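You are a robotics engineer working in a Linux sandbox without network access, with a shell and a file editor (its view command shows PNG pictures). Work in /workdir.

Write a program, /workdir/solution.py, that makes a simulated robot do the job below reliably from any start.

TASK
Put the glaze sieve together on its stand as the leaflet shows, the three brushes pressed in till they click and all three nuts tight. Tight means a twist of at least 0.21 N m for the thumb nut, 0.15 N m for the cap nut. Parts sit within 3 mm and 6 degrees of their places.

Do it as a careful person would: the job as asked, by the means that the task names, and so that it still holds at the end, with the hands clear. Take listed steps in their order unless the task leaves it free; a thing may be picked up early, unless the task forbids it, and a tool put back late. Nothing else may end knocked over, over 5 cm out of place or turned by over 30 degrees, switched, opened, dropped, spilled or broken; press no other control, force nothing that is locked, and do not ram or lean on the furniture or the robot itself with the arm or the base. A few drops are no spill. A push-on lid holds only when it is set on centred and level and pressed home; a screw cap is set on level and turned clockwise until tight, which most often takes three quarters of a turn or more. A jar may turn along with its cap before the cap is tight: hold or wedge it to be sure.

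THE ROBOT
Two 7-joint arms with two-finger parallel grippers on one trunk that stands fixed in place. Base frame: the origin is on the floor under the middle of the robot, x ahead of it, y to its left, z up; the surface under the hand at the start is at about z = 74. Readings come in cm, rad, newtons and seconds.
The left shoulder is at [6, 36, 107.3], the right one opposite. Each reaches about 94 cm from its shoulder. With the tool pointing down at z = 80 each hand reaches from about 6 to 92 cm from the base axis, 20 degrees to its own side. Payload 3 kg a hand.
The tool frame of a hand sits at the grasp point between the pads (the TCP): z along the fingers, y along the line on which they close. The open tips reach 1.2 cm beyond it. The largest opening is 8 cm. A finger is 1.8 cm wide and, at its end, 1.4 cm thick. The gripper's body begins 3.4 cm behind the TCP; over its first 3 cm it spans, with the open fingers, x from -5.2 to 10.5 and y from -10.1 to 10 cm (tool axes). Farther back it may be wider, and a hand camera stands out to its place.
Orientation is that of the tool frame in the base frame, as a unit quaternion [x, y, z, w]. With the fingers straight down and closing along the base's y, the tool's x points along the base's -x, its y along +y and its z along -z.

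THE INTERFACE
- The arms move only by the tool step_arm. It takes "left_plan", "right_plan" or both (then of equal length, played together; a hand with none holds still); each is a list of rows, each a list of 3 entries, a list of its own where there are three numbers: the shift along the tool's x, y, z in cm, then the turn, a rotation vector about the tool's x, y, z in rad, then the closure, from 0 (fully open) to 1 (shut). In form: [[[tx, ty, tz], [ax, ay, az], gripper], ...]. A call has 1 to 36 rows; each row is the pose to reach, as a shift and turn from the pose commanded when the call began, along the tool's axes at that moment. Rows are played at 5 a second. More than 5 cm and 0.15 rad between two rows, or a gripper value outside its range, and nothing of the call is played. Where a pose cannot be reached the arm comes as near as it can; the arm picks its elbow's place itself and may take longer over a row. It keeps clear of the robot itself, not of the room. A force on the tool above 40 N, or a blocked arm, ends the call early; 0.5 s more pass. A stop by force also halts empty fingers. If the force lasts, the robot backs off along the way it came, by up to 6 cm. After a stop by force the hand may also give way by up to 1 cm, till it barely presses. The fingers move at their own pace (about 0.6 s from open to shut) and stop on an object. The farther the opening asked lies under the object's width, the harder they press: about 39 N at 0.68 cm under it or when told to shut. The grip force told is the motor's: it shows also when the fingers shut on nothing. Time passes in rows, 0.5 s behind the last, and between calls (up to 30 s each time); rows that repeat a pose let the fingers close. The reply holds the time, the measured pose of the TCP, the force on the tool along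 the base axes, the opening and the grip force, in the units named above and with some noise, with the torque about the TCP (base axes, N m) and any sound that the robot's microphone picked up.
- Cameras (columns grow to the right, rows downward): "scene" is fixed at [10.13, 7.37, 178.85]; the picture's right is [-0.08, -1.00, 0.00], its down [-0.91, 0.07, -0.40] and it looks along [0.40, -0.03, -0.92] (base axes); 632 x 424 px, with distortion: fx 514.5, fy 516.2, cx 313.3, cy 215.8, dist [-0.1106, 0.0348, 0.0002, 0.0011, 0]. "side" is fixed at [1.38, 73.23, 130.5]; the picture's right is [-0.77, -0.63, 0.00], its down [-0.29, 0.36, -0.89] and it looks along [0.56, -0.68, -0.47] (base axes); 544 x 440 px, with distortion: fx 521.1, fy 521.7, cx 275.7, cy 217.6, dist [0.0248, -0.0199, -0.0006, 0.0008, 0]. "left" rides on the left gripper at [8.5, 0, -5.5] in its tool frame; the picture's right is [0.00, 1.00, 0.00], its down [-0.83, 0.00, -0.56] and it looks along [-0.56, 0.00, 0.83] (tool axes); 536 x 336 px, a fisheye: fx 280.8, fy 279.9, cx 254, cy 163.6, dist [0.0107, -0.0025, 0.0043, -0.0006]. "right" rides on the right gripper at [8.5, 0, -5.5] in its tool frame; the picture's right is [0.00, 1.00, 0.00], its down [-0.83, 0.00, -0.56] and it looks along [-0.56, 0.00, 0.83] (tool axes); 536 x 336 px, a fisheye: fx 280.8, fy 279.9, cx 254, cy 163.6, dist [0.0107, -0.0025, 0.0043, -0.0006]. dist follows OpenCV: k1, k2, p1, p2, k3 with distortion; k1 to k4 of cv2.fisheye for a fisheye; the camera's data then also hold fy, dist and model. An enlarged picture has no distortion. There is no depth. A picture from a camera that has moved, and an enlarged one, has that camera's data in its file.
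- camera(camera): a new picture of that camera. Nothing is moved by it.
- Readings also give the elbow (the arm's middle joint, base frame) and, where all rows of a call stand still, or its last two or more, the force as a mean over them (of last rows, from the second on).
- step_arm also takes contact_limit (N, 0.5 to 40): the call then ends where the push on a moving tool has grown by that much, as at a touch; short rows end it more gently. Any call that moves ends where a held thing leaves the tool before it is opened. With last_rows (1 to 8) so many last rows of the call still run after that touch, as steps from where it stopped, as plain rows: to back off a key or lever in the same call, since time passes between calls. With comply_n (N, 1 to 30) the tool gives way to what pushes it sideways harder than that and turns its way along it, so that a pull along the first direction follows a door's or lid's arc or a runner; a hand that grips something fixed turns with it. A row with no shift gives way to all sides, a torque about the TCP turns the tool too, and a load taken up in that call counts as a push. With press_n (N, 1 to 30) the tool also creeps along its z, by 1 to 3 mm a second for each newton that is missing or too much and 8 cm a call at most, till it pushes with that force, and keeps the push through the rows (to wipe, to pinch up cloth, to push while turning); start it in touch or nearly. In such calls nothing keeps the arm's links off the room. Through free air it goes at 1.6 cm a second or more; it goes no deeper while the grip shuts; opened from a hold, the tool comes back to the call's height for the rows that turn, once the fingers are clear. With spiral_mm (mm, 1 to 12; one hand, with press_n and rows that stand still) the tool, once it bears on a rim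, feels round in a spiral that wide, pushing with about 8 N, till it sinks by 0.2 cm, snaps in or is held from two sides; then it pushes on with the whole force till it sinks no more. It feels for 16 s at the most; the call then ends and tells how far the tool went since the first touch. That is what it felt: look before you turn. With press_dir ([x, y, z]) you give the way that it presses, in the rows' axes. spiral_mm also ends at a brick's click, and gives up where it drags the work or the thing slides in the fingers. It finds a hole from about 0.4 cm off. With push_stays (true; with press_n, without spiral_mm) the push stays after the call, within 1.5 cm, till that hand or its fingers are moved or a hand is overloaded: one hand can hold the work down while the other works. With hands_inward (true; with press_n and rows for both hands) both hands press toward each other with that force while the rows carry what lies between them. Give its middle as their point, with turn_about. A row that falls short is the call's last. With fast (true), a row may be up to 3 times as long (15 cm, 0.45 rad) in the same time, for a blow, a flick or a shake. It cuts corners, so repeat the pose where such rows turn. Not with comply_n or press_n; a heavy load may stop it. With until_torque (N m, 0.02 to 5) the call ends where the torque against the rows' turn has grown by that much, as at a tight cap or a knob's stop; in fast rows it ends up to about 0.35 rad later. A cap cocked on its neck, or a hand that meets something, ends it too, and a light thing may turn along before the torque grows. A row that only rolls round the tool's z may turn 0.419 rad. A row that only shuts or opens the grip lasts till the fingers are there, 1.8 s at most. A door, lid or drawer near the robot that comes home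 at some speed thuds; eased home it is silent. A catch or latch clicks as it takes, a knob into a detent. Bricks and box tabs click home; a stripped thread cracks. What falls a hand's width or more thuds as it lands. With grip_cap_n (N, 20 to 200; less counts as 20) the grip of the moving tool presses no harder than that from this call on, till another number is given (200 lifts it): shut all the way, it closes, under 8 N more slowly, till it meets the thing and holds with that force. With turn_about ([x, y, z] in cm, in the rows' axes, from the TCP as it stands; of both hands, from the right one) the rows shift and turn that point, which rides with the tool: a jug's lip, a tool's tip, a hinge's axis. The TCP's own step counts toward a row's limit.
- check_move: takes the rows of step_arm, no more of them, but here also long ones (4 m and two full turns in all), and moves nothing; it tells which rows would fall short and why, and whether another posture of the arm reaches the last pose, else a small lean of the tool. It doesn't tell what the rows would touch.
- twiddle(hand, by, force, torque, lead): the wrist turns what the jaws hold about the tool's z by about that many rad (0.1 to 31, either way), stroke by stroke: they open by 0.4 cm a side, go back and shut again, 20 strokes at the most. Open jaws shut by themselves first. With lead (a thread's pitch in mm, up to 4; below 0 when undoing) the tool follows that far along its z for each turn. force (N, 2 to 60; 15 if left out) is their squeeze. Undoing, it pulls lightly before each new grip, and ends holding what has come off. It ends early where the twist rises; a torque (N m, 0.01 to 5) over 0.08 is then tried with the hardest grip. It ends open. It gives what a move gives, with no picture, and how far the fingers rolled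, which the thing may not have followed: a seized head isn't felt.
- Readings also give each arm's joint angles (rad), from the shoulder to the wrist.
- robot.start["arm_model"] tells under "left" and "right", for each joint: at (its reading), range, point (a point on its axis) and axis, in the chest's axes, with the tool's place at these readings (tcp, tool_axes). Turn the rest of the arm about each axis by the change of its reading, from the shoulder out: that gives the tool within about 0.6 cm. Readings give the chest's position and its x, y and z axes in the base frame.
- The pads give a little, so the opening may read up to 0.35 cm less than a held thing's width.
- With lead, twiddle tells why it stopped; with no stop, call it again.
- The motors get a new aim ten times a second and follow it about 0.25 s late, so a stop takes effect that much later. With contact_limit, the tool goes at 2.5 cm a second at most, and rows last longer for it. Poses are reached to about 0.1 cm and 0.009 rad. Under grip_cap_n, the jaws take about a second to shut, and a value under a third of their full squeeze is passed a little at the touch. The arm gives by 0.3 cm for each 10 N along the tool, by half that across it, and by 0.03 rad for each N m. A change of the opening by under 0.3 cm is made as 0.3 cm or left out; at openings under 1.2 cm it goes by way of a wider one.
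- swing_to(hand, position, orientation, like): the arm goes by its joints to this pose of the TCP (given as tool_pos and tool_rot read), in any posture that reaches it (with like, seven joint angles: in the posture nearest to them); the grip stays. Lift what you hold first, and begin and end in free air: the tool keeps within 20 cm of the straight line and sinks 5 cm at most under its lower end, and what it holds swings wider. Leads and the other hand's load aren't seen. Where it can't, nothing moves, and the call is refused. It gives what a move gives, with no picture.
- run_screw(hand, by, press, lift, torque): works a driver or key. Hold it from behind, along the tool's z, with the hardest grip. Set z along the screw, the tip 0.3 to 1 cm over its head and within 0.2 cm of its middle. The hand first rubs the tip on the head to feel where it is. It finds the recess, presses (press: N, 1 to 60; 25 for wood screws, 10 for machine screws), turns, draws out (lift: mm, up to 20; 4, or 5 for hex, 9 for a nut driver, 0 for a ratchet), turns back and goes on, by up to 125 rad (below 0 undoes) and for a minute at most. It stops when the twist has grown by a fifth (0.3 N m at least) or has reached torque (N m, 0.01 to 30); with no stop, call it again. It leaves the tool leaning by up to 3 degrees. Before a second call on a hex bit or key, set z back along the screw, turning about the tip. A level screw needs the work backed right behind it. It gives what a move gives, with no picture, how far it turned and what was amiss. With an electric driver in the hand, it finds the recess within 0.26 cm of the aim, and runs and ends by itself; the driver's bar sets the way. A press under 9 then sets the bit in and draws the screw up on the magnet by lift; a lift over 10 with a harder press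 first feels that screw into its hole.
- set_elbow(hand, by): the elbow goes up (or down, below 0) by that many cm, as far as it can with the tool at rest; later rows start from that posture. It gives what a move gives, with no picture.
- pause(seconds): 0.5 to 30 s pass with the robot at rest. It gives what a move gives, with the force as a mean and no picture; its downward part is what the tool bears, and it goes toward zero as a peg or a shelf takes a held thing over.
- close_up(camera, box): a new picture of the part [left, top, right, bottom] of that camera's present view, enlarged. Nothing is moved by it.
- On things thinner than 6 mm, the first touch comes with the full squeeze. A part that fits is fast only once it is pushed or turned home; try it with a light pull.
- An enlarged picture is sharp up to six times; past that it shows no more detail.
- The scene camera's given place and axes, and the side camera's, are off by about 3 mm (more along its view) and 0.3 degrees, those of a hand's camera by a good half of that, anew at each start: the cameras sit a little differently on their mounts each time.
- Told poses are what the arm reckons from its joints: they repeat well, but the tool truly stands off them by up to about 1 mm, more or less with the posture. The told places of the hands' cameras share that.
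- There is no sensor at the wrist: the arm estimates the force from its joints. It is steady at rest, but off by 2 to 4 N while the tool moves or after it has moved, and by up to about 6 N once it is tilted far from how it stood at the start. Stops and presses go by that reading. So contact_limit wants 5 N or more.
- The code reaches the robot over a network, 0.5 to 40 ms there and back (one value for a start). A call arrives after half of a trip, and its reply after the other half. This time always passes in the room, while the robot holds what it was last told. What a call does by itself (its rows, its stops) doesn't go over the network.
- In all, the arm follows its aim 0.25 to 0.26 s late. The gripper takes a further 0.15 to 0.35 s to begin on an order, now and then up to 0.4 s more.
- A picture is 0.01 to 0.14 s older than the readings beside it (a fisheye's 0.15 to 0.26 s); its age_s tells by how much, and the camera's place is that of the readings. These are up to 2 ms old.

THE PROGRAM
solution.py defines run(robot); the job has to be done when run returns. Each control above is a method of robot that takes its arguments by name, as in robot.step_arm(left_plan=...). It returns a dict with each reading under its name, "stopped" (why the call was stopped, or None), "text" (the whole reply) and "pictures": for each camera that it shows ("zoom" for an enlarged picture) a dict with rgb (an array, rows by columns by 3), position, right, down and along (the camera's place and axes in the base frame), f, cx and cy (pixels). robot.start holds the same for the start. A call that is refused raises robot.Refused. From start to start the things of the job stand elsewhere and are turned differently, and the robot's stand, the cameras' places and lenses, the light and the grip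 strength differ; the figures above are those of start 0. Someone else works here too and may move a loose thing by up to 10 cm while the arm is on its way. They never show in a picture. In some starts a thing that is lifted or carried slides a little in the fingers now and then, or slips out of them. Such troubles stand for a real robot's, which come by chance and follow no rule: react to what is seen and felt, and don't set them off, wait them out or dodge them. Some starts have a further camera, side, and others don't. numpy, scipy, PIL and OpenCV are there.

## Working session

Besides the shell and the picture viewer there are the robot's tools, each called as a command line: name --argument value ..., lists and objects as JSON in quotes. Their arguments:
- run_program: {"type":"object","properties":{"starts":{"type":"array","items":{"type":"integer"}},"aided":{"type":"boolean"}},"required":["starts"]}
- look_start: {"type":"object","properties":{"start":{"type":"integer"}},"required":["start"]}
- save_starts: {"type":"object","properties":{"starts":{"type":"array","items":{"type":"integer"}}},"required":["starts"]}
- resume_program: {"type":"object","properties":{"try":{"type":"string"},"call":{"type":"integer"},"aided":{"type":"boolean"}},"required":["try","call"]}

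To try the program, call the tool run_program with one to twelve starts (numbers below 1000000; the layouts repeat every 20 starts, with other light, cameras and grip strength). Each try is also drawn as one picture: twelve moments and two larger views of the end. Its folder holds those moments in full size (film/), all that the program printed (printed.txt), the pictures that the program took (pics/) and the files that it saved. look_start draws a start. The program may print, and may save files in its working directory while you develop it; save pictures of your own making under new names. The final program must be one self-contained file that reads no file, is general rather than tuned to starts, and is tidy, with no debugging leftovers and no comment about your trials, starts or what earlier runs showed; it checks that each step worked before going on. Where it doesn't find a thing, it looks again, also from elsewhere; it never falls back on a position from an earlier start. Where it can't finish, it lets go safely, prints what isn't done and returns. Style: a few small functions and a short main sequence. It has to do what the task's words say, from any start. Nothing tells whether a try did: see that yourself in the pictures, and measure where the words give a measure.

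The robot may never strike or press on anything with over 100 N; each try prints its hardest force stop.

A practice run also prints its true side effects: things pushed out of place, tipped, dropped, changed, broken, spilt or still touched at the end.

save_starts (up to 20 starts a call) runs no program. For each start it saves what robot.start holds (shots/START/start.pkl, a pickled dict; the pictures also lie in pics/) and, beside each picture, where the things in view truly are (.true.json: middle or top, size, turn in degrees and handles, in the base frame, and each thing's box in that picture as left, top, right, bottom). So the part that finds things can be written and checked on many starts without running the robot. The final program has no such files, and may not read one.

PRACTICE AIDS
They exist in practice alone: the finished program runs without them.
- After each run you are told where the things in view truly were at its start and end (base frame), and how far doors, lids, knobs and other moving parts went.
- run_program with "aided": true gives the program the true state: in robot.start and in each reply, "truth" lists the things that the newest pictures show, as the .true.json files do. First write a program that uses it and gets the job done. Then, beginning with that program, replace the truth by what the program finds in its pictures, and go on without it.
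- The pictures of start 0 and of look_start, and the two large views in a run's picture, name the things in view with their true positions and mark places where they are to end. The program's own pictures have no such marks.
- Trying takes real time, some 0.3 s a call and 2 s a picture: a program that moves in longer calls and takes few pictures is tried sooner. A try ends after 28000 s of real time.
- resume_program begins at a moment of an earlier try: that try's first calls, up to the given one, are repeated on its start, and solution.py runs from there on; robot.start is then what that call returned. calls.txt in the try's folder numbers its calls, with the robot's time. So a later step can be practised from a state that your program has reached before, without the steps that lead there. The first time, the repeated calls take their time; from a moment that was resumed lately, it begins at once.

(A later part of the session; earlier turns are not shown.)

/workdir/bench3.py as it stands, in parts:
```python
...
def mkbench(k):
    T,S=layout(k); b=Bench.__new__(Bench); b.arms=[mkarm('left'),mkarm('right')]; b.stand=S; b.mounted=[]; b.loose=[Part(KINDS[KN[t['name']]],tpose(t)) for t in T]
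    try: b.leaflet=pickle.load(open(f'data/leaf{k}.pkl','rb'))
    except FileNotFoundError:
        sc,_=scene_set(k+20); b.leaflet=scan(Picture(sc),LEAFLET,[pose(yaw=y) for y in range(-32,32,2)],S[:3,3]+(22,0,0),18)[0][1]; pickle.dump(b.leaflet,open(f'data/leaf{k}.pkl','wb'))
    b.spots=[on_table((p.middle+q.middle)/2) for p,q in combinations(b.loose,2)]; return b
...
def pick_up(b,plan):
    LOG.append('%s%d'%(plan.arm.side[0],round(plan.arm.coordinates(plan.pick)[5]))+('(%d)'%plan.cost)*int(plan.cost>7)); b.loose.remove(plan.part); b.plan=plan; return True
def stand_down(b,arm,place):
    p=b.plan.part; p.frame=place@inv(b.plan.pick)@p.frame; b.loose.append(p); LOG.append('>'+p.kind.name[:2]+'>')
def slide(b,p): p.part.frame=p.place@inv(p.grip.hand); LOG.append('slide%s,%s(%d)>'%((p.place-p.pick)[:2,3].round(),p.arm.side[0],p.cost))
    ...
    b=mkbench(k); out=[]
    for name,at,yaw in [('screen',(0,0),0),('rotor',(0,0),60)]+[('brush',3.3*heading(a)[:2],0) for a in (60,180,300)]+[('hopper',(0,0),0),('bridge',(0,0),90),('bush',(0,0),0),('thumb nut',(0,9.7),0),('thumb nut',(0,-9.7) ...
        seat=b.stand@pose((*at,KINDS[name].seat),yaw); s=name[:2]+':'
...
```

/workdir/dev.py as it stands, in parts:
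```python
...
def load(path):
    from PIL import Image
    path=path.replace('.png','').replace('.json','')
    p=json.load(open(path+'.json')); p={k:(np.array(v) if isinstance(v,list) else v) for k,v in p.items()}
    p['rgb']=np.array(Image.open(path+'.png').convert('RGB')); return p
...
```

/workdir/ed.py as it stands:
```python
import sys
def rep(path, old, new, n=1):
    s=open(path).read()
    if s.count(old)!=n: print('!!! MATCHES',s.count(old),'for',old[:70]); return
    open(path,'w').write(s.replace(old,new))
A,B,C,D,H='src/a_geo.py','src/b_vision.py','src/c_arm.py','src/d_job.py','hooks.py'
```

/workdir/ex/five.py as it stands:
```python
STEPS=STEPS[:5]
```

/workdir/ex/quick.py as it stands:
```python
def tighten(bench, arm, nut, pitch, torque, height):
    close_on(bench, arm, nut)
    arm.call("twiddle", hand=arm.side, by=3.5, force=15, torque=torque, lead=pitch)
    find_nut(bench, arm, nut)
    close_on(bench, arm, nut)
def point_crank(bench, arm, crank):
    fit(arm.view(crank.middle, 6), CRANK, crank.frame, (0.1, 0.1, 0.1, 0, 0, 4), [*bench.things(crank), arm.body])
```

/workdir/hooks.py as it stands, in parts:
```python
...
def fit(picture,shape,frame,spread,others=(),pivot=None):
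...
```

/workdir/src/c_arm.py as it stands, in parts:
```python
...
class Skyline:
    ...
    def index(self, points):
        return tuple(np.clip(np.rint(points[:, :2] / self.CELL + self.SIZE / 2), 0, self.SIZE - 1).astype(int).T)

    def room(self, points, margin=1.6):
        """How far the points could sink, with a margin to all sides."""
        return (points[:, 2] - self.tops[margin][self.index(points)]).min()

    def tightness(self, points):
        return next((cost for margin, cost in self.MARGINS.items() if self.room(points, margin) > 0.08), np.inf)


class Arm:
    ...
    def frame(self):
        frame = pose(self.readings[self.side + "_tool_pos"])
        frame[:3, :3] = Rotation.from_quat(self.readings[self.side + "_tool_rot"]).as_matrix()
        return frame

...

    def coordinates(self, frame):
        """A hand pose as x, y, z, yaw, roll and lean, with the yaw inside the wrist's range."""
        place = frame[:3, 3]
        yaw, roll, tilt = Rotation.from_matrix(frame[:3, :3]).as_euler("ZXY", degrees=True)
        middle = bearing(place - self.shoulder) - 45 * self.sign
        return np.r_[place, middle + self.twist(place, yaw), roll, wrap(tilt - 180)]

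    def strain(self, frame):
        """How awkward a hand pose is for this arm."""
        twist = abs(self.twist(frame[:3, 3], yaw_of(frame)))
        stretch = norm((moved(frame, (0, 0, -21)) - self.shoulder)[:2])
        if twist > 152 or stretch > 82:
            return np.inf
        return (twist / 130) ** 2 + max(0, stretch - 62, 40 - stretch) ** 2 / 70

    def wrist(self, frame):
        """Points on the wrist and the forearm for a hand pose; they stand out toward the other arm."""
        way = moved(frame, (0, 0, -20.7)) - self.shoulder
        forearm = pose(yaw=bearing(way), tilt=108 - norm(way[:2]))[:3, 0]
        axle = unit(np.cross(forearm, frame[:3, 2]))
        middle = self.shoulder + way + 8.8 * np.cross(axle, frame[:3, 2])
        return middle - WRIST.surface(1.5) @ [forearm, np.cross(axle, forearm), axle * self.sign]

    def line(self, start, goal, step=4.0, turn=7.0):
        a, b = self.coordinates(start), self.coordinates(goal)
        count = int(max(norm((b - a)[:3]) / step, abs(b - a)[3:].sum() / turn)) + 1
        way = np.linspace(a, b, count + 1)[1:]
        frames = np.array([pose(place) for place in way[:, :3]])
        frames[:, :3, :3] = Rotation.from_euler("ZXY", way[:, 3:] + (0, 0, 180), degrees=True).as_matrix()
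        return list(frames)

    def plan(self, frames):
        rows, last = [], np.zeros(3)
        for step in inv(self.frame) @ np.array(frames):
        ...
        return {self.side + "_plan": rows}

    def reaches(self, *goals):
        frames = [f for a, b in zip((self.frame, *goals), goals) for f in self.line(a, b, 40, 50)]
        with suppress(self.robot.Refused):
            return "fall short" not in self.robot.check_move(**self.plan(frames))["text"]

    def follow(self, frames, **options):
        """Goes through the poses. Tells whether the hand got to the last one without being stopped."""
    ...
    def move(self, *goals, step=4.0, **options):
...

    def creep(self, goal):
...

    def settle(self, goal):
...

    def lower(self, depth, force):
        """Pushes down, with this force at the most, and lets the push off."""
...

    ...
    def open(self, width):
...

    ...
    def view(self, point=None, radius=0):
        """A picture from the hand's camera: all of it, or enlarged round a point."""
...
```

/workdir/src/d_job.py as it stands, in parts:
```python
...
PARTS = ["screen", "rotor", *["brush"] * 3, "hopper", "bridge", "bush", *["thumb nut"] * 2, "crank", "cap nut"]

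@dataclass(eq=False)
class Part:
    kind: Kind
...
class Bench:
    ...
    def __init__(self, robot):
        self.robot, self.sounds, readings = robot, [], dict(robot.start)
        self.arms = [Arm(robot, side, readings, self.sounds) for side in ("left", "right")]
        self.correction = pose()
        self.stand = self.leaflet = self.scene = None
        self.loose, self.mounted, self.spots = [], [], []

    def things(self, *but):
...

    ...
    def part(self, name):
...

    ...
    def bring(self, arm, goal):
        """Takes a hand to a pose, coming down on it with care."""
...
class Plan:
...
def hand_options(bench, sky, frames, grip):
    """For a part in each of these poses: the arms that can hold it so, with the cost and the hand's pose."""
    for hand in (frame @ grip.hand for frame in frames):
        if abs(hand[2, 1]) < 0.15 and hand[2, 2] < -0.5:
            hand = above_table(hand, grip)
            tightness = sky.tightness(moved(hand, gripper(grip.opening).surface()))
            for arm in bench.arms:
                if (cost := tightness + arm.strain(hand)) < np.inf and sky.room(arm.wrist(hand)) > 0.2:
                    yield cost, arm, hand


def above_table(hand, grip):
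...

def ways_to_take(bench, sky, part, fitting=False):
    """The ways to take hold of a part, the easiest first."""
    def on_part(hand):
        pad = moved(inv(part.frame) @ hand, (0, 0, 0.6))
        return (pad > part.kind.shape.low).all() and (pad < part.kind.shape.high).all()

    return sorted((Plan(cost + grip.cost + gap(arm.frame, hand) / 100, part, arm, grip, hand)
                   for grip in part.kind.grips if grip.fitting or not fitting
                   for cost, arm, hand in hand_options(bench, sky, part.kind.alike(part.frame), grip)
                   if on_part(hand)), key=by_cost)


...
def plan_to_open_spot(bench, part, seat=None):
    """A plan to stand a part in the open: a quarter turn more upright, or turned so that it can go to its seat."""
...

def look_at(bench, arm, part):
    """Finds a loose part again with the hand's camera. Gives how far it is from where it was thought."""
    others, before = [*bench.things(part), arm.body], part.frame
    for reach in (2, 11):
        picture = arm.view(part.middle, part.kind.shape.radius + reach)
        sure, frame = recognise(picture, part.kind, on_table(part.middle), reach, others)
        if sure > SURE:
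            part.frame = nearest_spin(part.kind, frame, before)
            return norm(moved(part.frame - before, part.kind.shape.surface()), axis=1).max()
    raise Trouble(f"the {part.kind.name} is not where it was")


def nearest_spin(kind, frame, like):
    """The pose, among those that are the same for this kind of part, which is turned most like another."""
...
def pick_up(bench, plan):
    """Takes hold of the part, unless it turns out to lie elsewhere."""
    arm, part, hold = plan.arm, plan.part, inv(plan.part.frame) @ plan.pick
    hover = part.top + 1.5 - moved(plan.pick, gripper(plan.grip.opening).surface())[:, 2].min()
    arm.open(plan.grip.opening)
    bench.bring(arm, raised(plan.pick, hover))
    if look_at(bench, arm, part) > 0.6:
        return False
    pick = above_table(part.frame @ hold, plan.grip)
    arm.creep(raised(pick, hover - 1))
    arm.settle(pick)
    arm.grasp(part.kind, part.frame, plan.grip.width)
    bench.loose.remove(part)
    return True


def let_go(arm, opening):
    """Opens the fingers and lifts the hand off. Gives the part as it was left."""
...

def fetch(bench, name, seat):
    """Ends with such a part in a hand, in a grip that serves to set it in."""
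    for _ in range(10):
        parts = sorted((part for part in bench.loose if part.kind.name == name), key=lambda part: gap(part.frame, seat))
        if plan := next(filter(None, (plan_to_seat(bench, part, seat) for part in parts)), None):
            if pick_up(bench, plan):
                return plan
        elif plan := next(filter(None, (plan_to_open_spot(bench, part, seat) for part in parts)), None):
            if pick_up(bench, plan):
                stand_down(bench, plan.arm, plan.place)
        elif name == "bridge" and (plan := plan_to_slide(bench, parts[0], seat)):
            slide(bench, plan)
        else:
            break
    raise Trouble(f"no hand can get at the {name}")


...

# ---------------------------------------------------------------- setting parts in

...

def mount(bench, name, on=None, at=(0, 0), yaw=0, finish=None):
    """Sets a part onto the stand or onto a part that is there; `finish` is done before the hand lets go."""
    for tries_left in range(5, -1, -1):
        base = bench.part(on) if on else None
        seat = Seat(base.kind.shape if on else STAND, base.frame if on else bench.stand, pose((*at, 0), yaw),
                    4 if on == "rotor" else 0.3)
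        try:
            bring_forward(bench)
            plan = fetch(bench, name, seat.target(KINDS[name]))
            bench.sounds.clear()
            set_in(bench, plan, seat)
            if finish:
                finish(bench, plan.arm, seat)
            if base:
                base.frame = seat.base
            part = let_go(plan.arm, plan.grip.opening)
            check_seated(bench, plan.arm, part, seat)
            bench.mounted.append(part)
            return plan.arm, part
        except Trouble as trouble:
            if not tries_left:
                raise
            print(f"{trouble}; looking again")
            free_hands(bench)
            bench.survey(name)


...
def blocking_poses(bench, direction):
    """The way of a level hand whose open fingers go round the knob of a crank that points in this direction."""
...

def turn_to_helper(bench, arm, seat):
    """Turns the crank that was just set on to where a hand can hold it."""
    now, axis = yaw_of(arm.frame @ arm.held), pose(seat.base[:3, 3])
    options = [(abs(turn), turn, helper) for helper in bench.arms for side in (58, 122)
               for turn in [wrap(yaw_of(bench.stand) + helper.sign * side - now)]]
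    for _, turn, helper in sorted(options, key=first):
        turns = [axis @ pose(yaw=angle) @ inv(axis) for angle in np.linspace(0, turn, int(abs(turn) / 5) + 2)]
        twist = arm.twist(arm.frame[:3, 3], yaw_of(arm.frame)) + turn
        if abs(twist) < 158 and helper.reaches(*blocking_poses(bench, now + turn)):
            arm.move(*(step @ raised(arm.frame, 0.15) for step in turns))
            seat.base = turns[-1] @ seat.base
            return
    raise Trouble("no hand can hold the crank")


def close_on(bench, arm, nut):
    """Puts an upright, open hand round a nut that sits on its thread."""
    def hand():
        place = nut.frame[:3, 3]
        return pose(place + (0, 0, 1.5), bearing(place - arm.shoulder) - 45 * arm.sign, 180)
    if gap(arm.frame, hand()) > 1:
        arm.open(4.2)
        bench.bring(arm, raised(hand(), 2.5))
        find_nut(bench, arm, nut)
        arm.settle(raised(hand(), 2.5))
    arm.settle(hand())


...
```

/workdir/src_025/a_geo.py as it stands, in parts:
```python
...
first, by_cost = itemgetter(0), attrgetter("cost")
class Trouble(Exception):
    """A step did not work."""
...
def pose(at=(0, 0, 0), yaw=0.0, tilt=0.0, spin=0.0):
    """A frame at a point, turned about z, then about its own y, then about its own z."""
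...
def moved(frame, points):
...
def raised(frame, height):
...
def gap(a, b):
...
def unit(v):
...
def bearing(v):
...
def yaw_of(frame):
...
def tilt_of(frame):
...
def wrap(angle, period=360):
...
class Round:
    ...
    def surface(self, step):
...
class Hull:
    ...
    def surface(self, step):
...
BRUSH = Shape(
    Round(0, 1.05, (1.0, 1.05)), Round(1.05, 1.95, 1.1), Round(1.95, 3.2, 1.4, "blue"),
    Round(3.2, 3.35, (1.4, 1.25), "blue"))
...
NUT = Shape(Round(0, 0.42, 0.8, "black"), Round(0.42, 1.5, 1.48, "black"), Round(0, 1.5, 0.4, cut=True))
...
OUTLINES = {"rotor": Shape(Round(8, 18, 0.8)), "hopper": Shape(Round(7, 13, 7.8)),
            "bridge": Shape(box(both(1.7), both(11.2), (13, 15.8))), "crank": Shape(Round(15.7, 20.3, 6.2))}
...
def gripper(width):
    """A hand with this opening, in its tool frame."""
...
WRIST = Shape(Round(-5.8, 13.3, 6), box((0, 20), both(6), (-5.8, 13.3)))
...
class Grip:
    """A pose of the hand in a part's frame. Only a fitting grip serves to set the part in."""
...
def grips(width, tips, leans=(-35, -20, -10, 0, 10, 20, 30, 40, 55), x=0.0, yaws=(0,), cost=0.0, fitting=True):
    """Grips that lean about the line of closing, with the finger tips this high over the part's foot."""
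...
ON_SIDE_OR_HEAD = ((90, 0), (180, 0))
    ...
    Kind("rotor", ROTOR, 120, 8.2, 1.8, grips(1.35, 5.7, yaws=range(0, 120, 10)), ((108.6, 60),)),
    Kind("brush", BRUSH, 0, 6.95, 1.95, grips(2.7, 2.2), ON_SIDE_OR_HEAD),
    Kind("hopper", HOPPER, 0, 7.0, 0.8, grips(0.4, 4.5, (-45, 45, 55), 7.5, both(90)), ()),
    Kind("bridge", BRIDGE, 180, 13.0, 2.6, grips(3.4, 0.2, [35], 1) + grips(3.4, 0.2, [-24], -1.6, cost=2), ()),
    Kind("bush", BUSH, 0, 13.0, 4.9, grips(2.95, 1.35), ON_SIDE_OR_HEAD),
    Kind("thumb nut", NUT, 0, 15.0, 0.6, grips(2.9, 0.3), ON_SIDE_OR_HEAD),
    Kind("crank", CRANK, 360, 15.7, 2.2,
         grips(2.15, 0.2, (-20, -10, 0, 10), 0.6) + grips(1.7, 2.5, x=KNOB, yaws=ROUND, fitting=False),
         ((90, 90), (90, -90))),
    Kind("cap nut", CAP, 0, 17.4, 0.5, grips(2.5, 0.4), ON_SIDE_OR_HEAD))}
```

```bash
cd /workdir && ./lg 030 114 "MOUNT screen" 9; echo; ./lg 030 100 "MOUNT screen" 8; echo; ./lg 030 104 "fit_brush ok" 24; sed -n 68,78p runs/030_start114/calls.txt | tr '\n' ';'
```

```text
 121 39 === MOUNT screen call 62
 128 39 in_reach plan_to_seat 150 screen 0.8 right [ 44. 14. 77. 100. 0. 0.] [55. -9. 84. 51. 0. 0.]
 136 83 recognise p044 screen r2 0.75 [44.48 14.5 74. ] y0.0 t0.0
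 136 83 look_at ok 0.12
 138 88 pick_up ok
 139 89 step_arm 75 right {} [44.46, 14.52, 78.84] F [-0.5, -2.6, 2.2] w 0.0 ['row 2 (right hand): the held thing left the tool; the commanded pose is now the measured on
 139 89 set_in TROUBLE the screen slipped out of the fingers
 140 90 step_arm 76 right {} [44.43, 14.48, 78.86] F [1.5, -1.2, -0.3] w 0.38 ['row 1 (right hand): the force on the tool passed its limit at 40 N (the readings are from 
 145 100 free_hands ok

 106 36 === MOUNT screen call 62
 115 36 in_reach plan_to_seat 150 screen 1.7 left [ 35. 27. 77. -30. 0. 10.] [ 51. 8. 84. -74. 0. 10.]
 121 74 recognise p044 screen r2 0.67 [34.92 27.45 74. ] y0.0 t0.0
 121 74 look_at ok 0.05
 124 79 pick_up ok
 126 81 step_arm 75 left {} [38.99, 22.37, 83.8] F [0.3, 0.8, -0.9] w 0.0 ['row 7 (left hand): the held thing left the tool; the commanded pose is now the measured one']
 126 81 set_in TROUBLE the screen slipped out of the fingers
 129 89 free_hands ok

 248 221 fit_brush ok
 248 221 === MOUNT brush call 181
 249 221 check right: row 4 (row 4: the arm is stretched; short by 3.8 cm and 0.0 rad; another posture of the arm reaches the last pose)
 250 221 check right: row 4 (row 4: the arm is stretched; short by 3.8 cm and 0.0 rad; another posture of the arm reaches the last pose)
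 250 221 in_reach plan_to_open_spot 2 None
 252 221 check right: row 4 (row 4: the arm is stretched; short by 3.8 cm and 0.0 rad; another posture of the arm reaches the last pose)
 252 221 check right: row 4 (row 4: the arm is stretched; short by 3.8 cm and 0.0 rad; another posture of the arm reaches the last pose)
 252 221 in_reach plan_to_open_spot 2 None
 254 221 in_reach plan_to_seat 150 brush 2.5 right [ 45. -23. 77. 60. 0. 10.] [ 61. -13. 84. 167. 0. 10.]
 260 234 recognise p055 brush r2 0.77 [ 45.2 -22.58 74. ] y0.0 t0.0
 260 234 look_at ok 0.03
 262 238 pick_up ok
 272 249 fit aim p056 BRUSH 0.76 [ 60.49 -12.76 84.42] y107.1 t1.0 d [-0.03 -0. 0.01] ERR [ 0.1 0.03 -0.01] y112 t0
 272 249 fit aim p056 ROTOR 0.65 [ 63.78 -13.45 82.2 ] y47.0 t0.0 d [0.03 0.04 0. ] ERR [ 0.15 -0.04 -0.05] y-43 t0
 272 249 aim goal [ 60.59 -12.71 84.48 167.33 0.41 10.52] held [-0.67 -0.02 3.47]
 274 251 fit aim p057 BRUSH 0.70 [ 60.58 -12.73 83.75] y106.7 t0.5 d [ 0.03 -0.04 0.1 ] ERR [ 0.09 -0.02 0.12] y112 t0
 274 251 fit aim p057 ROTOR 0.62 [ 63.78 -13.45 82.2 ] y47.0 t0.0 d [-0.01 0. 0. ] ERR [ 0.14 -0.04 -0.05] y-43 t0
 275 251 aim goal [ 60.51 -12.69 84.29 166.96 0.06 11.11] held [-0.6 -0. 3.29]
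 279 257 step_arm 207 right {'cl': 10} [60.56, -12.6, 84.53] F [1.0, -0.6, 1.7] w 2.67 ['row 17 (right hand): CONTACT
 292 264 step_arm 208 right {'press_n': 9} [60.86, -12.36, 84.52] F [-1.0, 1.3, 1.8] w 2.67 ['the right tool went since the first touch: [0.33, 0.25, 0.02]', 'row 10 (rig
 292 264 set_in ok
 295 268 fit check_seated p058 BRUSH 0.79 [ 60.82 -12.34 80.89] y106.2 t0.5 d [ 0.26 0.37 -0.06] ERR [ 0.02 0.06 -0.23] y112 t0
 295 268 check_seated TROUBLE the brush does not sit in its place
 299 276 free_hands ok
68 81.3 s step_arm;69 82.6 s step_arm;70 83.7 s pause;71 83.7 s close_up;72 84.8 s step_arm;73 86.3 s step_arm;74 88.0 s step_arm;75 89.2 s step_arm;76 90.2 s step_arm;77 91.6 s step_arm;78 99.4 s step_arm;
```

```bash
cd /workdir
cat > t12.py <<'EOF'
from bench3 import *
b=mkbench(4); part=max((p for p in b.loose if p.kind.name=='thumb nut'),key=lambda p:p.frame[0,3]); print(part.frame[:3,3],b.leaflet[:3,3],yaw_of(b.leaflet))
earlier=PARTS[:PARTS.index('thumb nut')]; gone=[o for o in b.loose if o.kind.name in earlier]
arm=b.arms[1]
for tag,sky in (('start',b.sky(part)),('late',b.sky(part,*gone,more=[(OUTLINES[n],b.stand) for n in OUTLINES if n in earlier]))):
    print(tag)
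    for g in part.kind.grips:
        row=[]
        for yaw in range(-90,221,10):
            hand=above_table(pose(part.frame[:3,3],yaw)@g.hand,g); t=sky.tightness(moved(hand,gripper(g.opening).surface())); s=arm.strain(hand)
            if t<9 and s<99: row.append('%d:t%d s%.1f w%.1f'%(yaw,t,s,sky.room(arm.wrist(hand))))
        print(' lean',round(arm.coordinates(hand)[5]),' | '.join(row))
EOF
OMP_NUM_THREADS=1 python3 t12.py; grep -h "check\|in_reach" runs/029_start104/log.txt | head -8 | cut -c1-220; python3 - <<'EOF'
import pickle
s=pickle.load(open('/workdir/shots/0/start.pkl','rb')); print(s['arm_model']['right'])
EOF
```

```text
[81.6 -8.1 74. ] [ 85.34 -20.02  74.  ] -12.249112586314354
start
 lean -35 
 lean -20 
 lean -10 
 lean 0 -50:t3 s5.7 w1.2 | 130:t3 s5.2 w1.2
 lean 10 
 lean 20 
 lean 30 
 lean 40 
 lean 55 
late
 lean -35 -70:t3 s6.5 w-4.7
 lean -20 
 lean -10 -30:t3 s4.3 w-2.3 | -20:t0 s4.0 w-2.3 | -10:t3 s3.7 w-2.2
 lean 0 -40:t1 s5.6 w0.6 | -30:t0 s5.5 w0.6 | -20:t0 s5.4 w0.6 | -10:t1 s5.3 w0.6 | 140:t3 s5.3 w0.6 | 190:t3 s5.9 w0.6 | 200:t1 s6.0 w0.6
 lean 10 150:t3 s4.2 w-2.3 | 160:t0 s4.1 w-2.3 | 170:t0 s4.1 w-2.2 | 180:t0 s4.1 w-2.1 | 190:t0 s4.1 w-2.2 | 200:t0 s4.3 w-2.2 | 210:t1 s4.5 w-2.1
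 lean 20 170:t1 s2.9 w-5.3 | 180:t0 s2.8 w-5.7 | 190:t0 s2.8 w-5.9 | 200:t0 s2.9 w-5.7 | 210:t0 s3.1 w-5.6
 lean 30 110:t3 s5.4 w-3.9
 lean 40 110:t3 s5.7 w-5.5
 lean 55 
  79   35   check right hand would fall short: row 3 (row 3: the arm is stretched; short by 3.8 cm and 0.0 rad; another posture of the arm reaches the last pose)
  80   35   check right hand would fall short: row 3 (row 3: the arm is stretched; short by 2.9 cm and 0.0 rad; another posture of the arm reaches the last pose)
  80   35 in_reach plan_to_open_spot 2 None
  84   35   check right hand would fall short: row 3 (row 3: the arm is stretched; short by 3.8 cm and 0.0 rad; another posture of the arm reaches the last pose)
  84   35   check right hand would fall short: row 3 (row 3: the arm is stretched; short by 3.8 cm and 0.0 rad; another posture of the arm reaches the last pose)
  84   35 in_reach plan_to_open_spot 2 None
  86   35 in_reach plan_to_seat 150 screen 2.7 left [ 63.  15.  77. -70.  -0. -20.] [ 64. -13.  84. -62.   0. -20.]
 116  100    fit check_seated p045 SCREEN 0.78 [ 63.72 -13.42  80.42] y7.5 t0.1 d [-0.04 -0.    0.02] ERR [ 0.02 -0.02  0.02] y-173 t0
{'at': [0.26704, 0.27995, 0.07784, 1.75266, -0.02443, 1.11003, 0.35081], 'range': [[-2.86234, 2.86234], [-1.72788, 1.72788], [-2.86234, 2.86234], [0.10472, 3.03687], [-2.86234, 2.86234], [-0.57596, 3.12414], [-3.64774, 2.07694]], 'point': [[6.0, -36.0, 0.0], [6.0, -36.0, 0.0], [14.42, -33.7, 30.37], [21.88, -30.99, 28.1], [57.67, -18.04, 18.4], [57.67, -18.04, 18.4], [65.92, -15.0, 7.7]], 'axis': [[0.0, 0.0, 1.0], [-0.2639, 0.9646, 0.0], [0.2665, 0.0729, 0.9611], [-0.3352, 0.9419, 0.0215], [0.8406, 0.3092, -0.4448], [-0.3455, 0.9384, -0.0004], [0.0, -0.0004, -1.0]], 'slides': [False, False, False, False, False, False, False], 'tcp': [65.92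, -15.0, -2.3], 'tool_axes': [[-1.0, -0.0019, 0.0], [-0.0019, 1.0, -0.0004], [0.0, -0.0004, -1.0]]}
```

```bash
cd /workdir && python3 - <<'EOF'
from ed import *
# --- arm reach
rep(C,'''        stretch = norm((moved(frame, (0, 0, -21)) - self.shoulder)[:2])
        if twist > 152 or stretch > 82:
            return np.inf
        return (twist / 130) ** 2 + max(0, stretch - 62, 40 - stretch) ** 2 / 70

    def wrist(self, frame):
        """Points on the wrist and the forearm for a hand pose; they stand out toward the other arm."""
        way = moved(frame, (0, 0, -20.7)) - self.shoulder
        forearm = pose(yaw=bearing(way), tilt=108 - norm(way[:2]))[:3, 0]
        axle = unit(np.cross(forearm, frame[:3, 2]))
        middle = self.shoulder + way + 8.8 * np.cross(axle, frame[:3, 2])
        return middle - WRIST.surface(1.5) @ [forearm, np.cross(axle, forearm), axle * self.sign]
''','''        stretch = norm(self.wrist_joint(frame)[0] - self.shoulder)
        if twist > 152 or stretch > 70:
            return np.inf
        return (twist / 130) ** 2 + max(0, stretch - 53, 34 - stretch) ** 2 / 65

    def wrist_joint(self, frame):
        """For a hand pose: where the wrist is, and the directions of the forearm and of the wrist's axle."""
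        way = moved(frame, (0, 0, -20.7)) - self.shoulder
        forearm = pose(yaw=bearing(way), tilt=108 - norm(way[:2]))[:3, 0]
        axle = unit(np.cross(forearm, frame[:3, 2]))
        return self.shoulder + way + 8.8 * np.cross(axle, frame[:3, 2]), forearm, axle

    def wrist(self, frame):
        """Points on the wrist and the forearm for a hand pose; they stand out toward the other arm."""
        middle, forearm, axle = self.wrist_joint(frame)
        return middle - WRIST.surface(1.5) @ [forearm, np.cross(axle, forearm), axle * self.sign]
''')
rep(C,"self.line(a, b, 40, 50)]","self.line(a, b, 20, 30)]")
# --- grips from below for parts that lie on their heads
rep(A,'''@dataclass(eq=False)
class Kind:''','''def from_below(width, height):
    """Grips at this height for a part that stands on its head."""
    return [Grip(pose((0, 0, height), 0, lean) @ pose((0, 0, -0.3)), width, abs(lean - 45) / 15, False)
            for lean in (-35, 35, 45, 55)]


@dataclass(eq=False)
class Kind:''')
rep(A,"grips(2.7, 2.2),","grips(2.7, 2.2) + from_below(2.7, 2.2),")
rep(A,"grips(2.95, 1.35),","grips(2.95, 1.35) + from_below(2.95, 1.4),")
rep(A,"grips(2.9, 0.3),","grips(2.9, 0.3) + from_below(2.9, 0.8),")
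rep(A,"grips(2.5, 0.4),","grips(2.5, 0.4) + from_below(2.5, 0.9),")
# --- making room
rep(D,'''def look_at(bench, arm, part):''','''def plan_to_make_room(bench, part):
    """A plan to move a neighbour that keeps the hands from a part."""
    for other in sorted(bench.loose, key=lambda other: norm(other.middle - part.middle) - other.kind.shape.radius)[:4]:
        if other is not part and ways_to_take(bench, bench.sky(part, other), part):
            if plan := plan_to_open_spot(bench, other):
                return plan


def look_at(bench, arm, part):''')
s=open(D).read()
a=s.index('def fetch'); b=s.index('# ---------------------------------------------------------------- setting parts in')
s=s[:a]+'''def restand(bench, plan):
    if pick_up(bench, plan):
        stand_down(bench, plan.arm, plan.place)


def fetch(bench, name, seat):
    """Ends with such a part in a hand, in a grip that serves to set it in."""
    def any_plan(planner, *more):
        parts = sorted((part for part in bench.loose if part.kind.name == name), key=lambda part: gap(part.frame, seat))
        return next(filter(None, (planner(bench, part, *more) for part in parts)), None)

    for _ in range(10):
        if plan := any_plan(plan_to_seat, seat):
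            if pick_up(bench, plan):
                return plan
        elif plan := any_plan(plan_to_open_spot, seat):
            restand(bench, plan)
        elif name == "bridge" and (plan := any_plan(plan_to_slide, seat)):
            slide(bench, plan)
        elif plan := any_plan(plan_to_make_room):
            restand(bench, plan)
        else:
            break
    raise Trouble(f"no hand can get at the {name}")


def bring_forward(bench):
    """Stands in the open those small parts that no hand could get at once the sieve has grown."""
    for part in [part for part in bench.loose if part.kind.shape.radius < 5]:
        earlier = PARTS[:PARTS.index(part.kind.name)]
        gone = [other for other in bench.loose if other.kind.name in earlier]
        sky = bench.sky(part, *gone, more=[(OUTLINES[name], bench.stand) for name in OUTLINES if name in earlier])
        for _ in range(4):
            if not gone or part not in bench.loose or any(plan.cost < 5.5 for plan in ways_to_take(bench, sky, part)):
                break
            if not (plan := plan_to_open_spot(bench, part) or plan_to_make_room(bench, part)):
                break
            restand(bench, plan)


'''+s[b:]
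a=s.index('def aim'); b=s.index('def mount')
s=s[:a]+'''def find_seat(bench, arm, picture, seat, part):
    others = [thing for thing in bench.things() if thing[0] is not seat.shape] + [arm.body, part]
    with suppress(Trouble):
        base, share = fit(picture, seat.shape, seat.base, (0.1, 0.1, 0, 0, 0, seat.play), others)
        if share > 0.4:
            seat.base = base


def aim(bench, arm, seat):
    """Sees the held part and its seat in one picture. Gives the hand's pose with the part home."""
    kind, part = arm.load, arm.frame @ arm.held
    entry = raised(seat.target(kind), kind.rise)[:3, 3]
    picture = arm.view((entry + moved(part, kind.shape.middle)) / 2, kind.shape.radius + (6 if kind.shape is BRUSH else 2.5))
    upright = pose(arm.frame[:3, 3], yaw_of(arm.frame))
    seen, share = fit(picture, kind.shape, part, (0.12, 0.06, 0.25, 1, 3, 1.5), [*bench.things(), arm.body], upright)
    if share < 0.45:
        raise Trouble(f"the {kind.name} has shifted in the fingers")
    arm.held = inv(arm.frame) @ seen
    find_seat(bench, arm, picture, seat, (kind.shape, seen))
    return nearest_spin(kind, seat.target(kind), seen) @ inv(arm.held)


def set_in(bench, plan, seat):
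    arm, kind, goal = plan.arm, plan.arm.load, plan.place

    def is_in():
        return arm.frame[2, 3] - goal[2, 3] < min(kind.rise / 2, 0.55)

    bench.bring(arm, raised(goal, kind.rise + 1.6))
    for again in (False, True, True):
        goal = aim(bench, arm, seat)
        arm.creep(raised(goal, kind.rise + 0.7))
        goal = aim(bench, arm, seat)
        arm.settle(raised(goal, kind.rise + 0.35))
        arm.lower(kind.rise + 0.6, 10)
        if again and not is_in():
            arm.follow([arm.frame] * 10, press_n=9, spiral_mm=3, press_dir=(-arm.frame[2, :3]).tolist())
        if is_in():
            return
        arm.move(raised(goal, kind.rise + 1.6), step=0.5)
    raise Trouble(f"the {kind.name} does not go in")


def check_seated(bench, arm, part, seat):
    """Looks, from more than one side if need be, whether a part that was let go sits in its place."""
    kind, place = part.kind, arm.frame[:3, 3]
    for turn in (None, -60, 60):
        if turn:
            bench.bring(arm, arm.upright(place + (0, 0, 6), turn))
        picture = arm.view(part.middle, kind.shape.radius + (5 if kind.shape is BRUSH else 1.5))
        if kind.shape is BRUSH:
            find_seat(bench, arm, picture, seat, (kind.shape, part.frame))
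        target = nearest_spin(kind, seat.target(kind), part.frame)
        seen, share = fit(picture, kind.shape, target, (0.15, 0.15, 0.2, 2, 2, 2), [*bench.things(), arm.body])
        if share > 0.4 and gap(seen, target) < 0.4 and tilt_of(seen) < 9:
            part.frame = target
            return
    raise Trouble(f"the {kind.name} does not sit in its place")


'''+s[b:]
a=s.index('def turn_to_helper'); b=s.index('def close_on')
s=s[:a]+'''def turn_to_helper(bench, arm, seat):
    """Turns the crank that was just set on to where one hand can hold it while the other reaches the shaft."""
    now, axis = yaw_of(arm.frame @ arm.held), pose(seat.base[:3, 3])

    def effort(option):
        helper, turn = option
        turner = bench.other(helper)
        return (max(map(helper.strain, blocking_poses(bench, now + turn))) + abs(turn) / 150
                + turner.strain(turner.upright(arm.frame[:3, 3])))

    options = [(helper, (yaw_of(bench.stand) + helper.sign * side - now) % 360 - back)
               for helper, side, back in product(bench.arms, (58, 122), (0, 360))]
    for helper, turn in sorted(options, key=effort):
        turns = [axis @ pose(yaw=angle) @ inv(axis) for angle in np.linspace(0, turn, int(abs(turn) / 5) + 2)]
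        twist = arm.twist(arm.frame[:3, 3], yaw_of(arm.frame)) + turn
        if abs(twist) < 158 and helper.reaches(helper.home, *blocking_poses(bench, now + turn)):
            arm.move(*(step @ raised(arm.frame, 0.15) for step in turns))
            seat.base = turns[-1] @ seat.base
            return
    raise Trouble("no hand can hold the crank")


'''+s[b:]
open(D,'w').write(s)
rep(D,'''            if base:
                base.frame = seat.base
            part = let_go(plan.arm, plan.grip.opening)
            check_seated(bench, plan.arm, part, seat)
''','''            part = let_go(plan.arm, plan.grip.opening)
            check_seated(bench, plan.arm, part, seat)
            if base:
                base.frame = seat.base
''')
rep(D,'''        place = nut.frame[:3, 3]
        return pose(place + (0, 0, 1.5), bearing(place - arm.shoulder) - 45 * arm.sign, 180)
''','''        return arm.upright(nut.frame[:3, 3] + (0, 0, 1.5))
''')
rep(C,'''    def coordinates(self, frame):''','''    def upright(self, place, twist=0):
        """The pose with the fingers straight down and the wrist turned so far from the middle of its range."""
        return pose(place, twist - self.twist(place, 0), 180)

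    def coordinates(self, frame):''')
rep(C,'''        middle = bearing(place - self.shoulder) - 45 * self.sign
        return np.r_[place, middle + self.twist(place, yaw), roll, wrap(tilt - 180)]''','''        return np.r_[place, self.twist(place, yaw) - self.twist(place, 0), roll, wrap(tilt - 180)]''')
# --- vary a grip that failed
rep(D,"self.loose, self.mounted, self.spots = [], [], []","self.loose, self.mounted, self.spots, self.tried = [], [], [], []")
rep(D,'''    return sorted((Plan(cost + grip.cost + gap(arm.frame, hand) / 100, part, arm, grip, hand)''','''    def repeats(hand):
        return sum(gap(hand, old) < 2 and norm((hand - old)[:3, :3]) < 0.8 for old in bench.tried)

    return sorted((Plan(cost + grip.cost + gap(arm.frame, hand) / 100 + repeats(hand), part, arm, grip, hand)''')
rep(D,'''    """The ways to take hold of a part, the easiest first."""''','''    """The ways to take hold of a part, the easiest first. One that has failed counts as harder."""''')
rep(D,'''    arm.open(plan.grip.opening)
    bench.bring(arm, raised(plan.pick, hover))
    if look_at(bench, arm, part) > 0.6:
        return False
''','''    bench.tried.append(plan.pick)
    arm.open(plan.grip.opening)
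    bench.bring(arm, raised(plan.pick, hover))
    if look_at(bench, arm, part) > 0.6:
        bench.tried.pop()
        return False
''')
rep(D,'''    bench.loose.remove(part)
    return True''','''    bench.loose.remove(part)
    return True''')
rep(D,'''            bench.mounted.append(part)
''','''            bench.mounted.append(part)
            bench.tried.clear()
''')
rep('bench3.py',"b.mounted=[];","b.mounted=[]; b.tried=[];")
EOF
(OMP_NUM_THREADS=1 python3 bench3.py 0 > /tmp/b0 &  OMP_NUM_THREADS=1 python3 bench3.py 1 > /tmp/b1; wait); sort -n /tmp/b0 /tmp/b1
cat > t13.py <<'EOF'
from bench3 import *
for k in range(20):
    b=mkbench(k); o=[]
    for h in b.arms:
        t=b.other(h)
        o.append('%s turner %.1f:'%(h.side[0],t.strain(t.upright(b.stand[:3,3]+(0,0,18))))+' '.join('%d %s'%(s,[round(norm(h.wrist_joint(f)[0]-h.shoulder)) for f in blocking_poses(b,yaw_of(b.stand)+h.sign*s)[1::2]]) for s in (58,122)))
    print(k,b.stand[:2,3].round(),*o)
EOF
OMP_NUM_THREADS=1 python3 t13.py
```

```text
0 sc:l-10 ro:r0 br:l10 br:r10 br:r10 ho:l55 br:r-24 bu:r0 th:l0 th:l-35 cr:r0>cr>l0 ca:r0
1 sc:l0 ro:r0 br:l10 br:r10 br:r10 ho:l55 br:r-24 bu:l0 th:l0 th:r0 cr:l0>cr>r0 ca:l-20
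2 R0>TH>sc:l0 ro:r0 br:r10 br:r-35 br:r10 ho:l55 br:r-24 bu:r-20 th:l0 th:r0 cr:r0 ca:l-20
3 sc:l0 ro:r-10 br:r20 br:r10 br:r10 ho:l55 br:r35 bu:r0 th:l-10 th:r-10 cr:r0>cr>l0 ca:r0
4 sc:l-20 ro:r0 br:r10 br:r10 br:r10(7) ho:l55(7) br:slide[-2. -0.],r(15)>r-24(7) bu:r0 th:r-20 th:FAIL[82. -8.] cr:r0>cr>r10 ca:r0
5 L0>CR>L10>BR>R-20>CA>sc:l0 ro:l0 br:l10 br:l10 br:l10 ho:l55 br:r-24(7) bu:r-20 th:l0 th:l-20 cr:l0 ca:l-10
6 L0>BR>L0>CA>sc:l0 ro:r-10 br:r10(9) br:l10 br:l10 ho:l55 br:r-24 bu:r-10 th:l0 th:r0 cr:r0>cr>l0 ca:l0
7 L0>TH>L0>CA>sc:l0 ro:l0 br:l10 br:r10 br:l10 ho:l55 br:r-24 bu:r0 th:l0 th:r0 cr:r0 ca:l-35
8 sc:l0 ro:l0 br:l10 br:r10 br:l10 ho:l55 br:r-24 bu:r-10 th:l0 th:r-20 cr:l0>cr>r10 ca:l-35
9 sc:l0 ro:l0 br:r10(8) br:r10 br:r10 ho:l55 br:r-24 bu:r0 th:l-10 th:r0 cr:r-20>cr>l0 ca:l0
10 L-45>HO>L0>CA>sc:l0 ro:r0 br:r10(7) br:r10 br:r10 ho:r55 br:r-24 bu:r0 th:l-10 th:l-20 cr:r0>cr>r0 ca:l0
11 R-20(7)>BU>sc:l0 ro:r-10 br:l10(7) br:l10(10) br:r10 ho:l55 br:r-24 bu:l-20 th:l-20 th:l-10 cr:l0 ca:r-20
12 L10(9)>TH>sc:l0 ro:r0 br:r10(7) br:r20 br:r10 ho:l55 br:r-24 bu:r0 th:l0 th:r0 cr:r0 ca:r0
13 R-10>CR>sc:l0 ro:r-10 br:r10 br:r10 br:r10 ho:l55 br:r-24 bu:r-10 th:l-35 th:l-10 cr:r10(7) ca:l0
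14 sc:r0 ro:r0 br:r10 br:r10 br:r10 ho:l55 br:slide[ -5. -18.],r(16)>r35 bu:r0 th:l0 th:r10 cr:r0 ca:r0
15 sc:l0 ro:r0 br:l10 br:r20 br:r10 ho:l55 br:r-24 bu:l0 th:l-10 th:r-35 cr:l-10 ca:l-20
16 sc:l0 ro:l0 br:r10 br:r10 br:r10 ho:l55 br:slide[-6. -3.],r(13)>r-24 bu:r0 th:l10 th:r0 cr:r0 ca:r-10
17 sc:l0 ro:r-10 br:l10(7) br:l10 br:r10 ho:l55 br:r-24(8) bu:l0 th:l-10 th:r0 cr:l-10>cr>l10 ca:l0
18 L-10(7)>CR>L0(8)>TH>sc:l-10 ro:r-10 br:l10 br:r10 br:r10 ho:l55(7) br:r-24 bu:r-10(7) th:l-10 th:r0 cr:r-10 ca:l-35
19 sc:l0 ro:r0 br:r10 br:r-35 br:r10(7) ho:l55 br:r-24 bu:r0 th:l0 th:r0 cr:r-20>cr>r0 ca:l-10
0 [51.  8.] l turner 0.0:58 [59, 53] 122 [22, 29] r turner 0.0:58 [66, 60] 122 [28, 38]
1 [56.  7.] l turner 0.3:58 [63, 57] 122 [26, 34] r turner 0.0:58 [71, 65] 122 [33, 42]
2 [58.  3.] l turner 0.1:58 [67, 61] 122 [29, 37] r turner 0.0:58 [69, 63] 122 [31, 40]
3 [53. -5.] l turner 0.0:58 [67, 61] 122 [29, 38] r turner 0.0:58 [60, 55] 122 [23, 32]
4 [ 64. -13.] l turner 0.0:58 [82, 76] 122 [44, 52] r turner 3.2:58 [68, 62] 122 [30, 38]
5 [67. 12.] l turner 3.9:58 [77, 69] 122 [38, 44] r turner 0.2:58 [78, 74] 122 [42, 52]
6 [65.  4.] l turner 1.5:58 [80, 72] 122 [40, 46] r turner 0.5:58 [71, 67] 122 [35, 46]
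7 [51. 12.] l turner 0.3:58 [64, 56] 122 [27, 30] r turner 0.0:58 [62, 59] 122 [28, 40]
8 [61. 13.] l turner 2.2:58 [79, 70] 122 [42, 43] r turner 0.0:58 [63, 62] 122 [34, 47]
9 [63.  4.] l turner 1.1:58 [76, 69] 122 [37, 44] r turner 0.2:58 [70, 66] 122 [34, 44]
10 [57. -2.] l turner 0.0:58 [74, 67] 122 [36, 42] r turner 0.1:58 [61, 57] 122 [25, 36]
11 [63.  7.] l turner 1.5:58 [68, 63] 122 [30, 40] r turner 0.1:58 [79, 72] 122 [40, 48]
12 [61. -2.] l turner 0.1:58 [73, 67] 122 [35, 43] r turner 0.4:58 [69, 64] 122 [32, 40]
13 [66.  1.] l turner 1.2:58 [82, 74] 122 [42, 48] r turner 1.0:58 [70, 66] 122 [34, 45]
14 [55. -9.] l turner 0.0:58 [71, 66] 122 [34, 42] r turner 0.4:58 [61, 55] 122 [24, 32]
15 [52. -0.] l turner 0.0:58 [65, 59] 122 [27, 35] r turner 0.0:58 [60, 55] 122 [23, 33]
16 [51. -3.] l turner 0.0:58 [66, 60] 122 [28, 36] r turner 0.0:58 [59, 54] 122 [22, 31]
17 [63. 13.] l turner 2.8:58 [73, 65] 122 [34, 40] r turner 0.0:58 [76, 71] 122 [39, 50]
18 [68.  1.] l turner 1.7:58 [84, 76] 122 [45, 50] r turner 1.4:58 [70, 67] 122 [35, 46]
19 [55.  5.] l turner 0.1:58 [69, 62] 122 [30, 36] r turner 0.0:58 [64, 59] 122 [28, 39]
```

```bash
cd /workdir && cat > t12.py <<'EOF'
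from bench3 import *
b=mkbench(4); part=max((p for p in b.loose if p.kind.name=='thumb nut'),key=lambda p:p.frame[0,3])
for tag,sky in (('alone',b.sky(*b.loose)),):
  for arm in b.arms:
    print(tag,arm.side)
    for g in part.kind.grips[:9]:
        row=[]
        for yaw in range(-140,221,10):
            hand=above_table(pose(part.frame[:3,3],yaw)@g.hand,g); t=sky.tightness(moved(hand,gripper(g.opening).surface())); d=norm(arm.wrist_joint(hand)[0]-arm.shoulder)
            if t<9 and d<73: row.append('%d:t%d d%.1f w%.1f tw%d'%(yaw,t,d,sky.room(arm.wrist(hand)),arm.twist(hand[:3,3],yaw)))
        print(' lean',round(arm.coordinates(hand)[5]),' | '.join(row))
EOF
OMP_NUM_THREADS=1 python3 t12.py
```

```text
alone left
 lean -35 
 lean -20 
 lean -10 
 lean 0 
 lean 10 
 lean 20 
 lean 30 160:t1 d72.0 w-6.8 tw-124 | 170:t0 d72.3 w-6.8 tw-114 | 180:t0 d72.9 w-6.5 tw-104
 lean 40 110:t3 d72.7 w-1.7 tw-174 | 190:t0 d72.8 w-8.3 tw-94
 lean 55 
alone right
 lean -35 
 lean -20 -30:t1 d69.1 w-4.4 tw-95 | -20:t1 d68.4 w-4.7 tw-85
 lean -10 -40:t1 d71.1 w-1.7 tw-105 | -30:t0 d70.7 w-1.8 tw-95 | -20:t0 d70.3 w-1.9 tw-85 | -10:t3 d70.0 w-1.9 tw-75
 lean 0 -50:t3 d72.6 w1.2 tw-115 | -40:t0 d72.6 w1.2 tw-105 | -30:t0 d72.6 w1.2 tw-95 | -20:t0 d72.6 w1.2 tw-85 | -10:t0 d72.6 w1.2 tw-75 | 0:t1 d72.6 w1.2 tw-65 | 10:t1 d72.6 w1.2 tw-55 | 20:t1 d72.6 w1.2 tw-45 | 30:t3 d72.6 w1.2 tw-35 | 130:t3 d72.6 w1.2 tw64 | 140:t3 d72.6 w1.2 tw74 | 190:t3 d72.6 w1.2 tw124 | 200:t1 d72.6 w1.2 tw134
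 lean 10 140:t1 d71.1 w-1.7 tw74 | 150:t0 d70.7 w-1.8 tw84 | 160:t0 d70.3 w-1.9 tw94 | 170:t0 d70.0 w-1.9 tw104 | 180:t0 d69.7 w-1.7 tw114 | 190:t0 d69.6 w-1.5 tw124 | 200:t0 d69.5 w-1.2 tw134 | 210:t1 d69.6 w-0.8 tw144
 lean 20 -140:t3 d67.3 w-1.6 tw154 | 150:t1 d69.1 w-4.4 tw84 | 160:t0 d68.4 w-4.7 tw94 | 170:t0 d67.8 w-4.8 tw104 | 180:t0 d67.4 w-4.6 tw114 | 190:t0 d67.1 w-4.2 tw124 | 200:t0 d67.0 w-3.4 tw134 | 210:t0 d67.1 w-2.6 tw144 | 220:t3 d67.3 w-1.6 tw154
 lean 30 -140:t1 d65.7 w-2.3 tw154 | 160:t1 d67.1 w-6.1 tw94 | 170:t0 d66.4 w-6.0 tw104 | 180:t0 d65.8 w-5.8 tw114 | 190:t0 d65.3 w-6.0 tw124 | 200:t0 d65.2 w-5.4 tw134 | 210:t0 d65.3 w-4.1 tw144 | 220:t1 d65.7 w-2.3 tw154
 lean 40 -140:t3 d65.4 w-2.3 tw154 | 190:t0 d64.9 w-6.0 tw124 | 200:t1 d64.2 w-8.7 tw134 | 210:t1 d64.9 w-5.2 tw144 | 220:t3 d65.4 w-2.3 tw154
 lean 55 
```

```bash
cd /workdir && python3 - <<'EOF'
from ed import *
rep(D,'''                if (cost := tightness + arm.strain(hand)) < np.inf and sky.room(arm.wrist(hand)) > 0.2:
                    yield cost, arm, hand
''','''                if (cost := tightness + arm.strain(hand)) < np.inf:
                    if (cost := cost + 3 * sky.tightness(arm.wrist(hand))) < np.inf:
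                        yield cost, arm, hand
''')
rep(A,'''    Kind("thumb nut", NUT, 0, 15.0, 0.6, grips(2.9, 0.3) + from_below(2.9, 0.8), ON_SIDE_OR_HEAD),''','''    Kind("thumb nut", NUT, 0, 15.0, 0.6,
         grips(2.9, 0.3) + grips(2.9, 0.6, cost=2, fitting=False) + from_below(2.9, 0.8), ON_SIDE_OR_HEAD),''')
EOF
OMP_NUM_THREADS=1 python3 bench3.py - 4; grep -h "hardest press" runs/02[1-3]*/log.txt | sed 's/.*hardest press/hardest press/' | cut -c1-120 | sort | uniq -c | sort -rn | head -5
```

```text
4 sc:l-20 ro:r0 br:r10 br:r10 br:r10(7) ho:l55(7) br:slide[-2. -0.],r(15)>r-24(7) bu:r0 th:r-20 th:FAIL[82. -8.] cr:r0>cr>r10 ca:r0
    221 hardest press of base, trunk or arm so far: 34 N']
    211 hardest press of base, trunk or arm so far: 31 N']
      3 hardest press of base, trunk or arm so far: 34 N', 'stopped in row 3 (right hand): the force on the tool changed by as m
      3 hardest press of base, trunk or arm so far: 34 N', 'stopped in row 13 (right hand): the force on the tool changed by as 
      2 hardest press of base, trunk or arm so far: 31 N', 'stopped in row 3 (left hand): the force on the tool changed by as mu
```

```bash
cd /workdir && cat > t12.py <<'EOF'
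from bench3 import *
b=mkbench(4); part=max((p for p in b.loose if p.kind.name=='thumb nut'),key=lambda p:p.frame[0,3]); arm=b.arms[1]
sky=b.sky(*b.loose)
for g in part.kind.grips[9:18]:
        row=[]
        for yaw in range(-60,231,10):
            hand=above_table(pose(part.frame[:3,3],yaw)@g.hand,g); t=sky.tightness(moved(hand,gripper(g.opening).surface())); d=norm(arm.wrist_joint(hand)[0]-arm.shoulder)
            w=[round(sky.room(arm.wrist(hand),m),1) for m in (1.6,.8,.4)]
            if t<9 and d<70.3 and w[2]>-1.5: row.append('%d:t%d d%.1f w%s tw%d'%(yaw,t,d,np.array(w),arm.twist(hand[:3,3],yaw)))
        if row: print(' lean',round(arm.coordinates(hand)[5]),' | '.join(row))
print([(p.cost,arm.coordinates(p.pick)) for p in ways_to_take(b,sky,part)])
h=next(p for p in b.loose if p.kind.name=='hopper'); print(len(ways_to_take(b,b.sky(part,h),part)),len(ways_to_take(b,b.sky(h),h)),plan_to_open_spot(b,h) is not None)
EOF
OMP_NUM_THREADS=1 python3 t12.py
```

```text
 lean -35 50:t3 d65.9 w[-0.2  0.8  0.8] tw-15
 lean -10 -20:t0 d70.2 w[-1.6 -1.4 -1.4] tw-85 | -10:t3 d69.9 w[-1.6 -1.4 -1.4] tw-75
 lean 10 160:t0 d70.2 w[-1.6 -1.4 -1.4] tw94 | 170:t0 d69.9 w[-1.6 -1.4 -1.4] tw104 | 180:t0 d69.7 w[-1.4 -1.3 -1.3] tw114 | 190:t0 d69.5 w[-1.2 -1.1 -1.1] tw124 | 200:t0 d69.5 w[-0.9 -0.8 -0.8] tw134 | 210:t1 d69.5 w[-0.5 -0.4 -0.4] tw144
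 lean 20 220:t1 d67.3 w[-1.3 -1.2 -1.2] tw154
 lean 30 230:t3 d66.3 w[-0.3  0.4  0.5] tw164
 lean 40 220:t1 d65.3 w[-2.  -1.1 -0.9] tw154
[]
0 45 True
```

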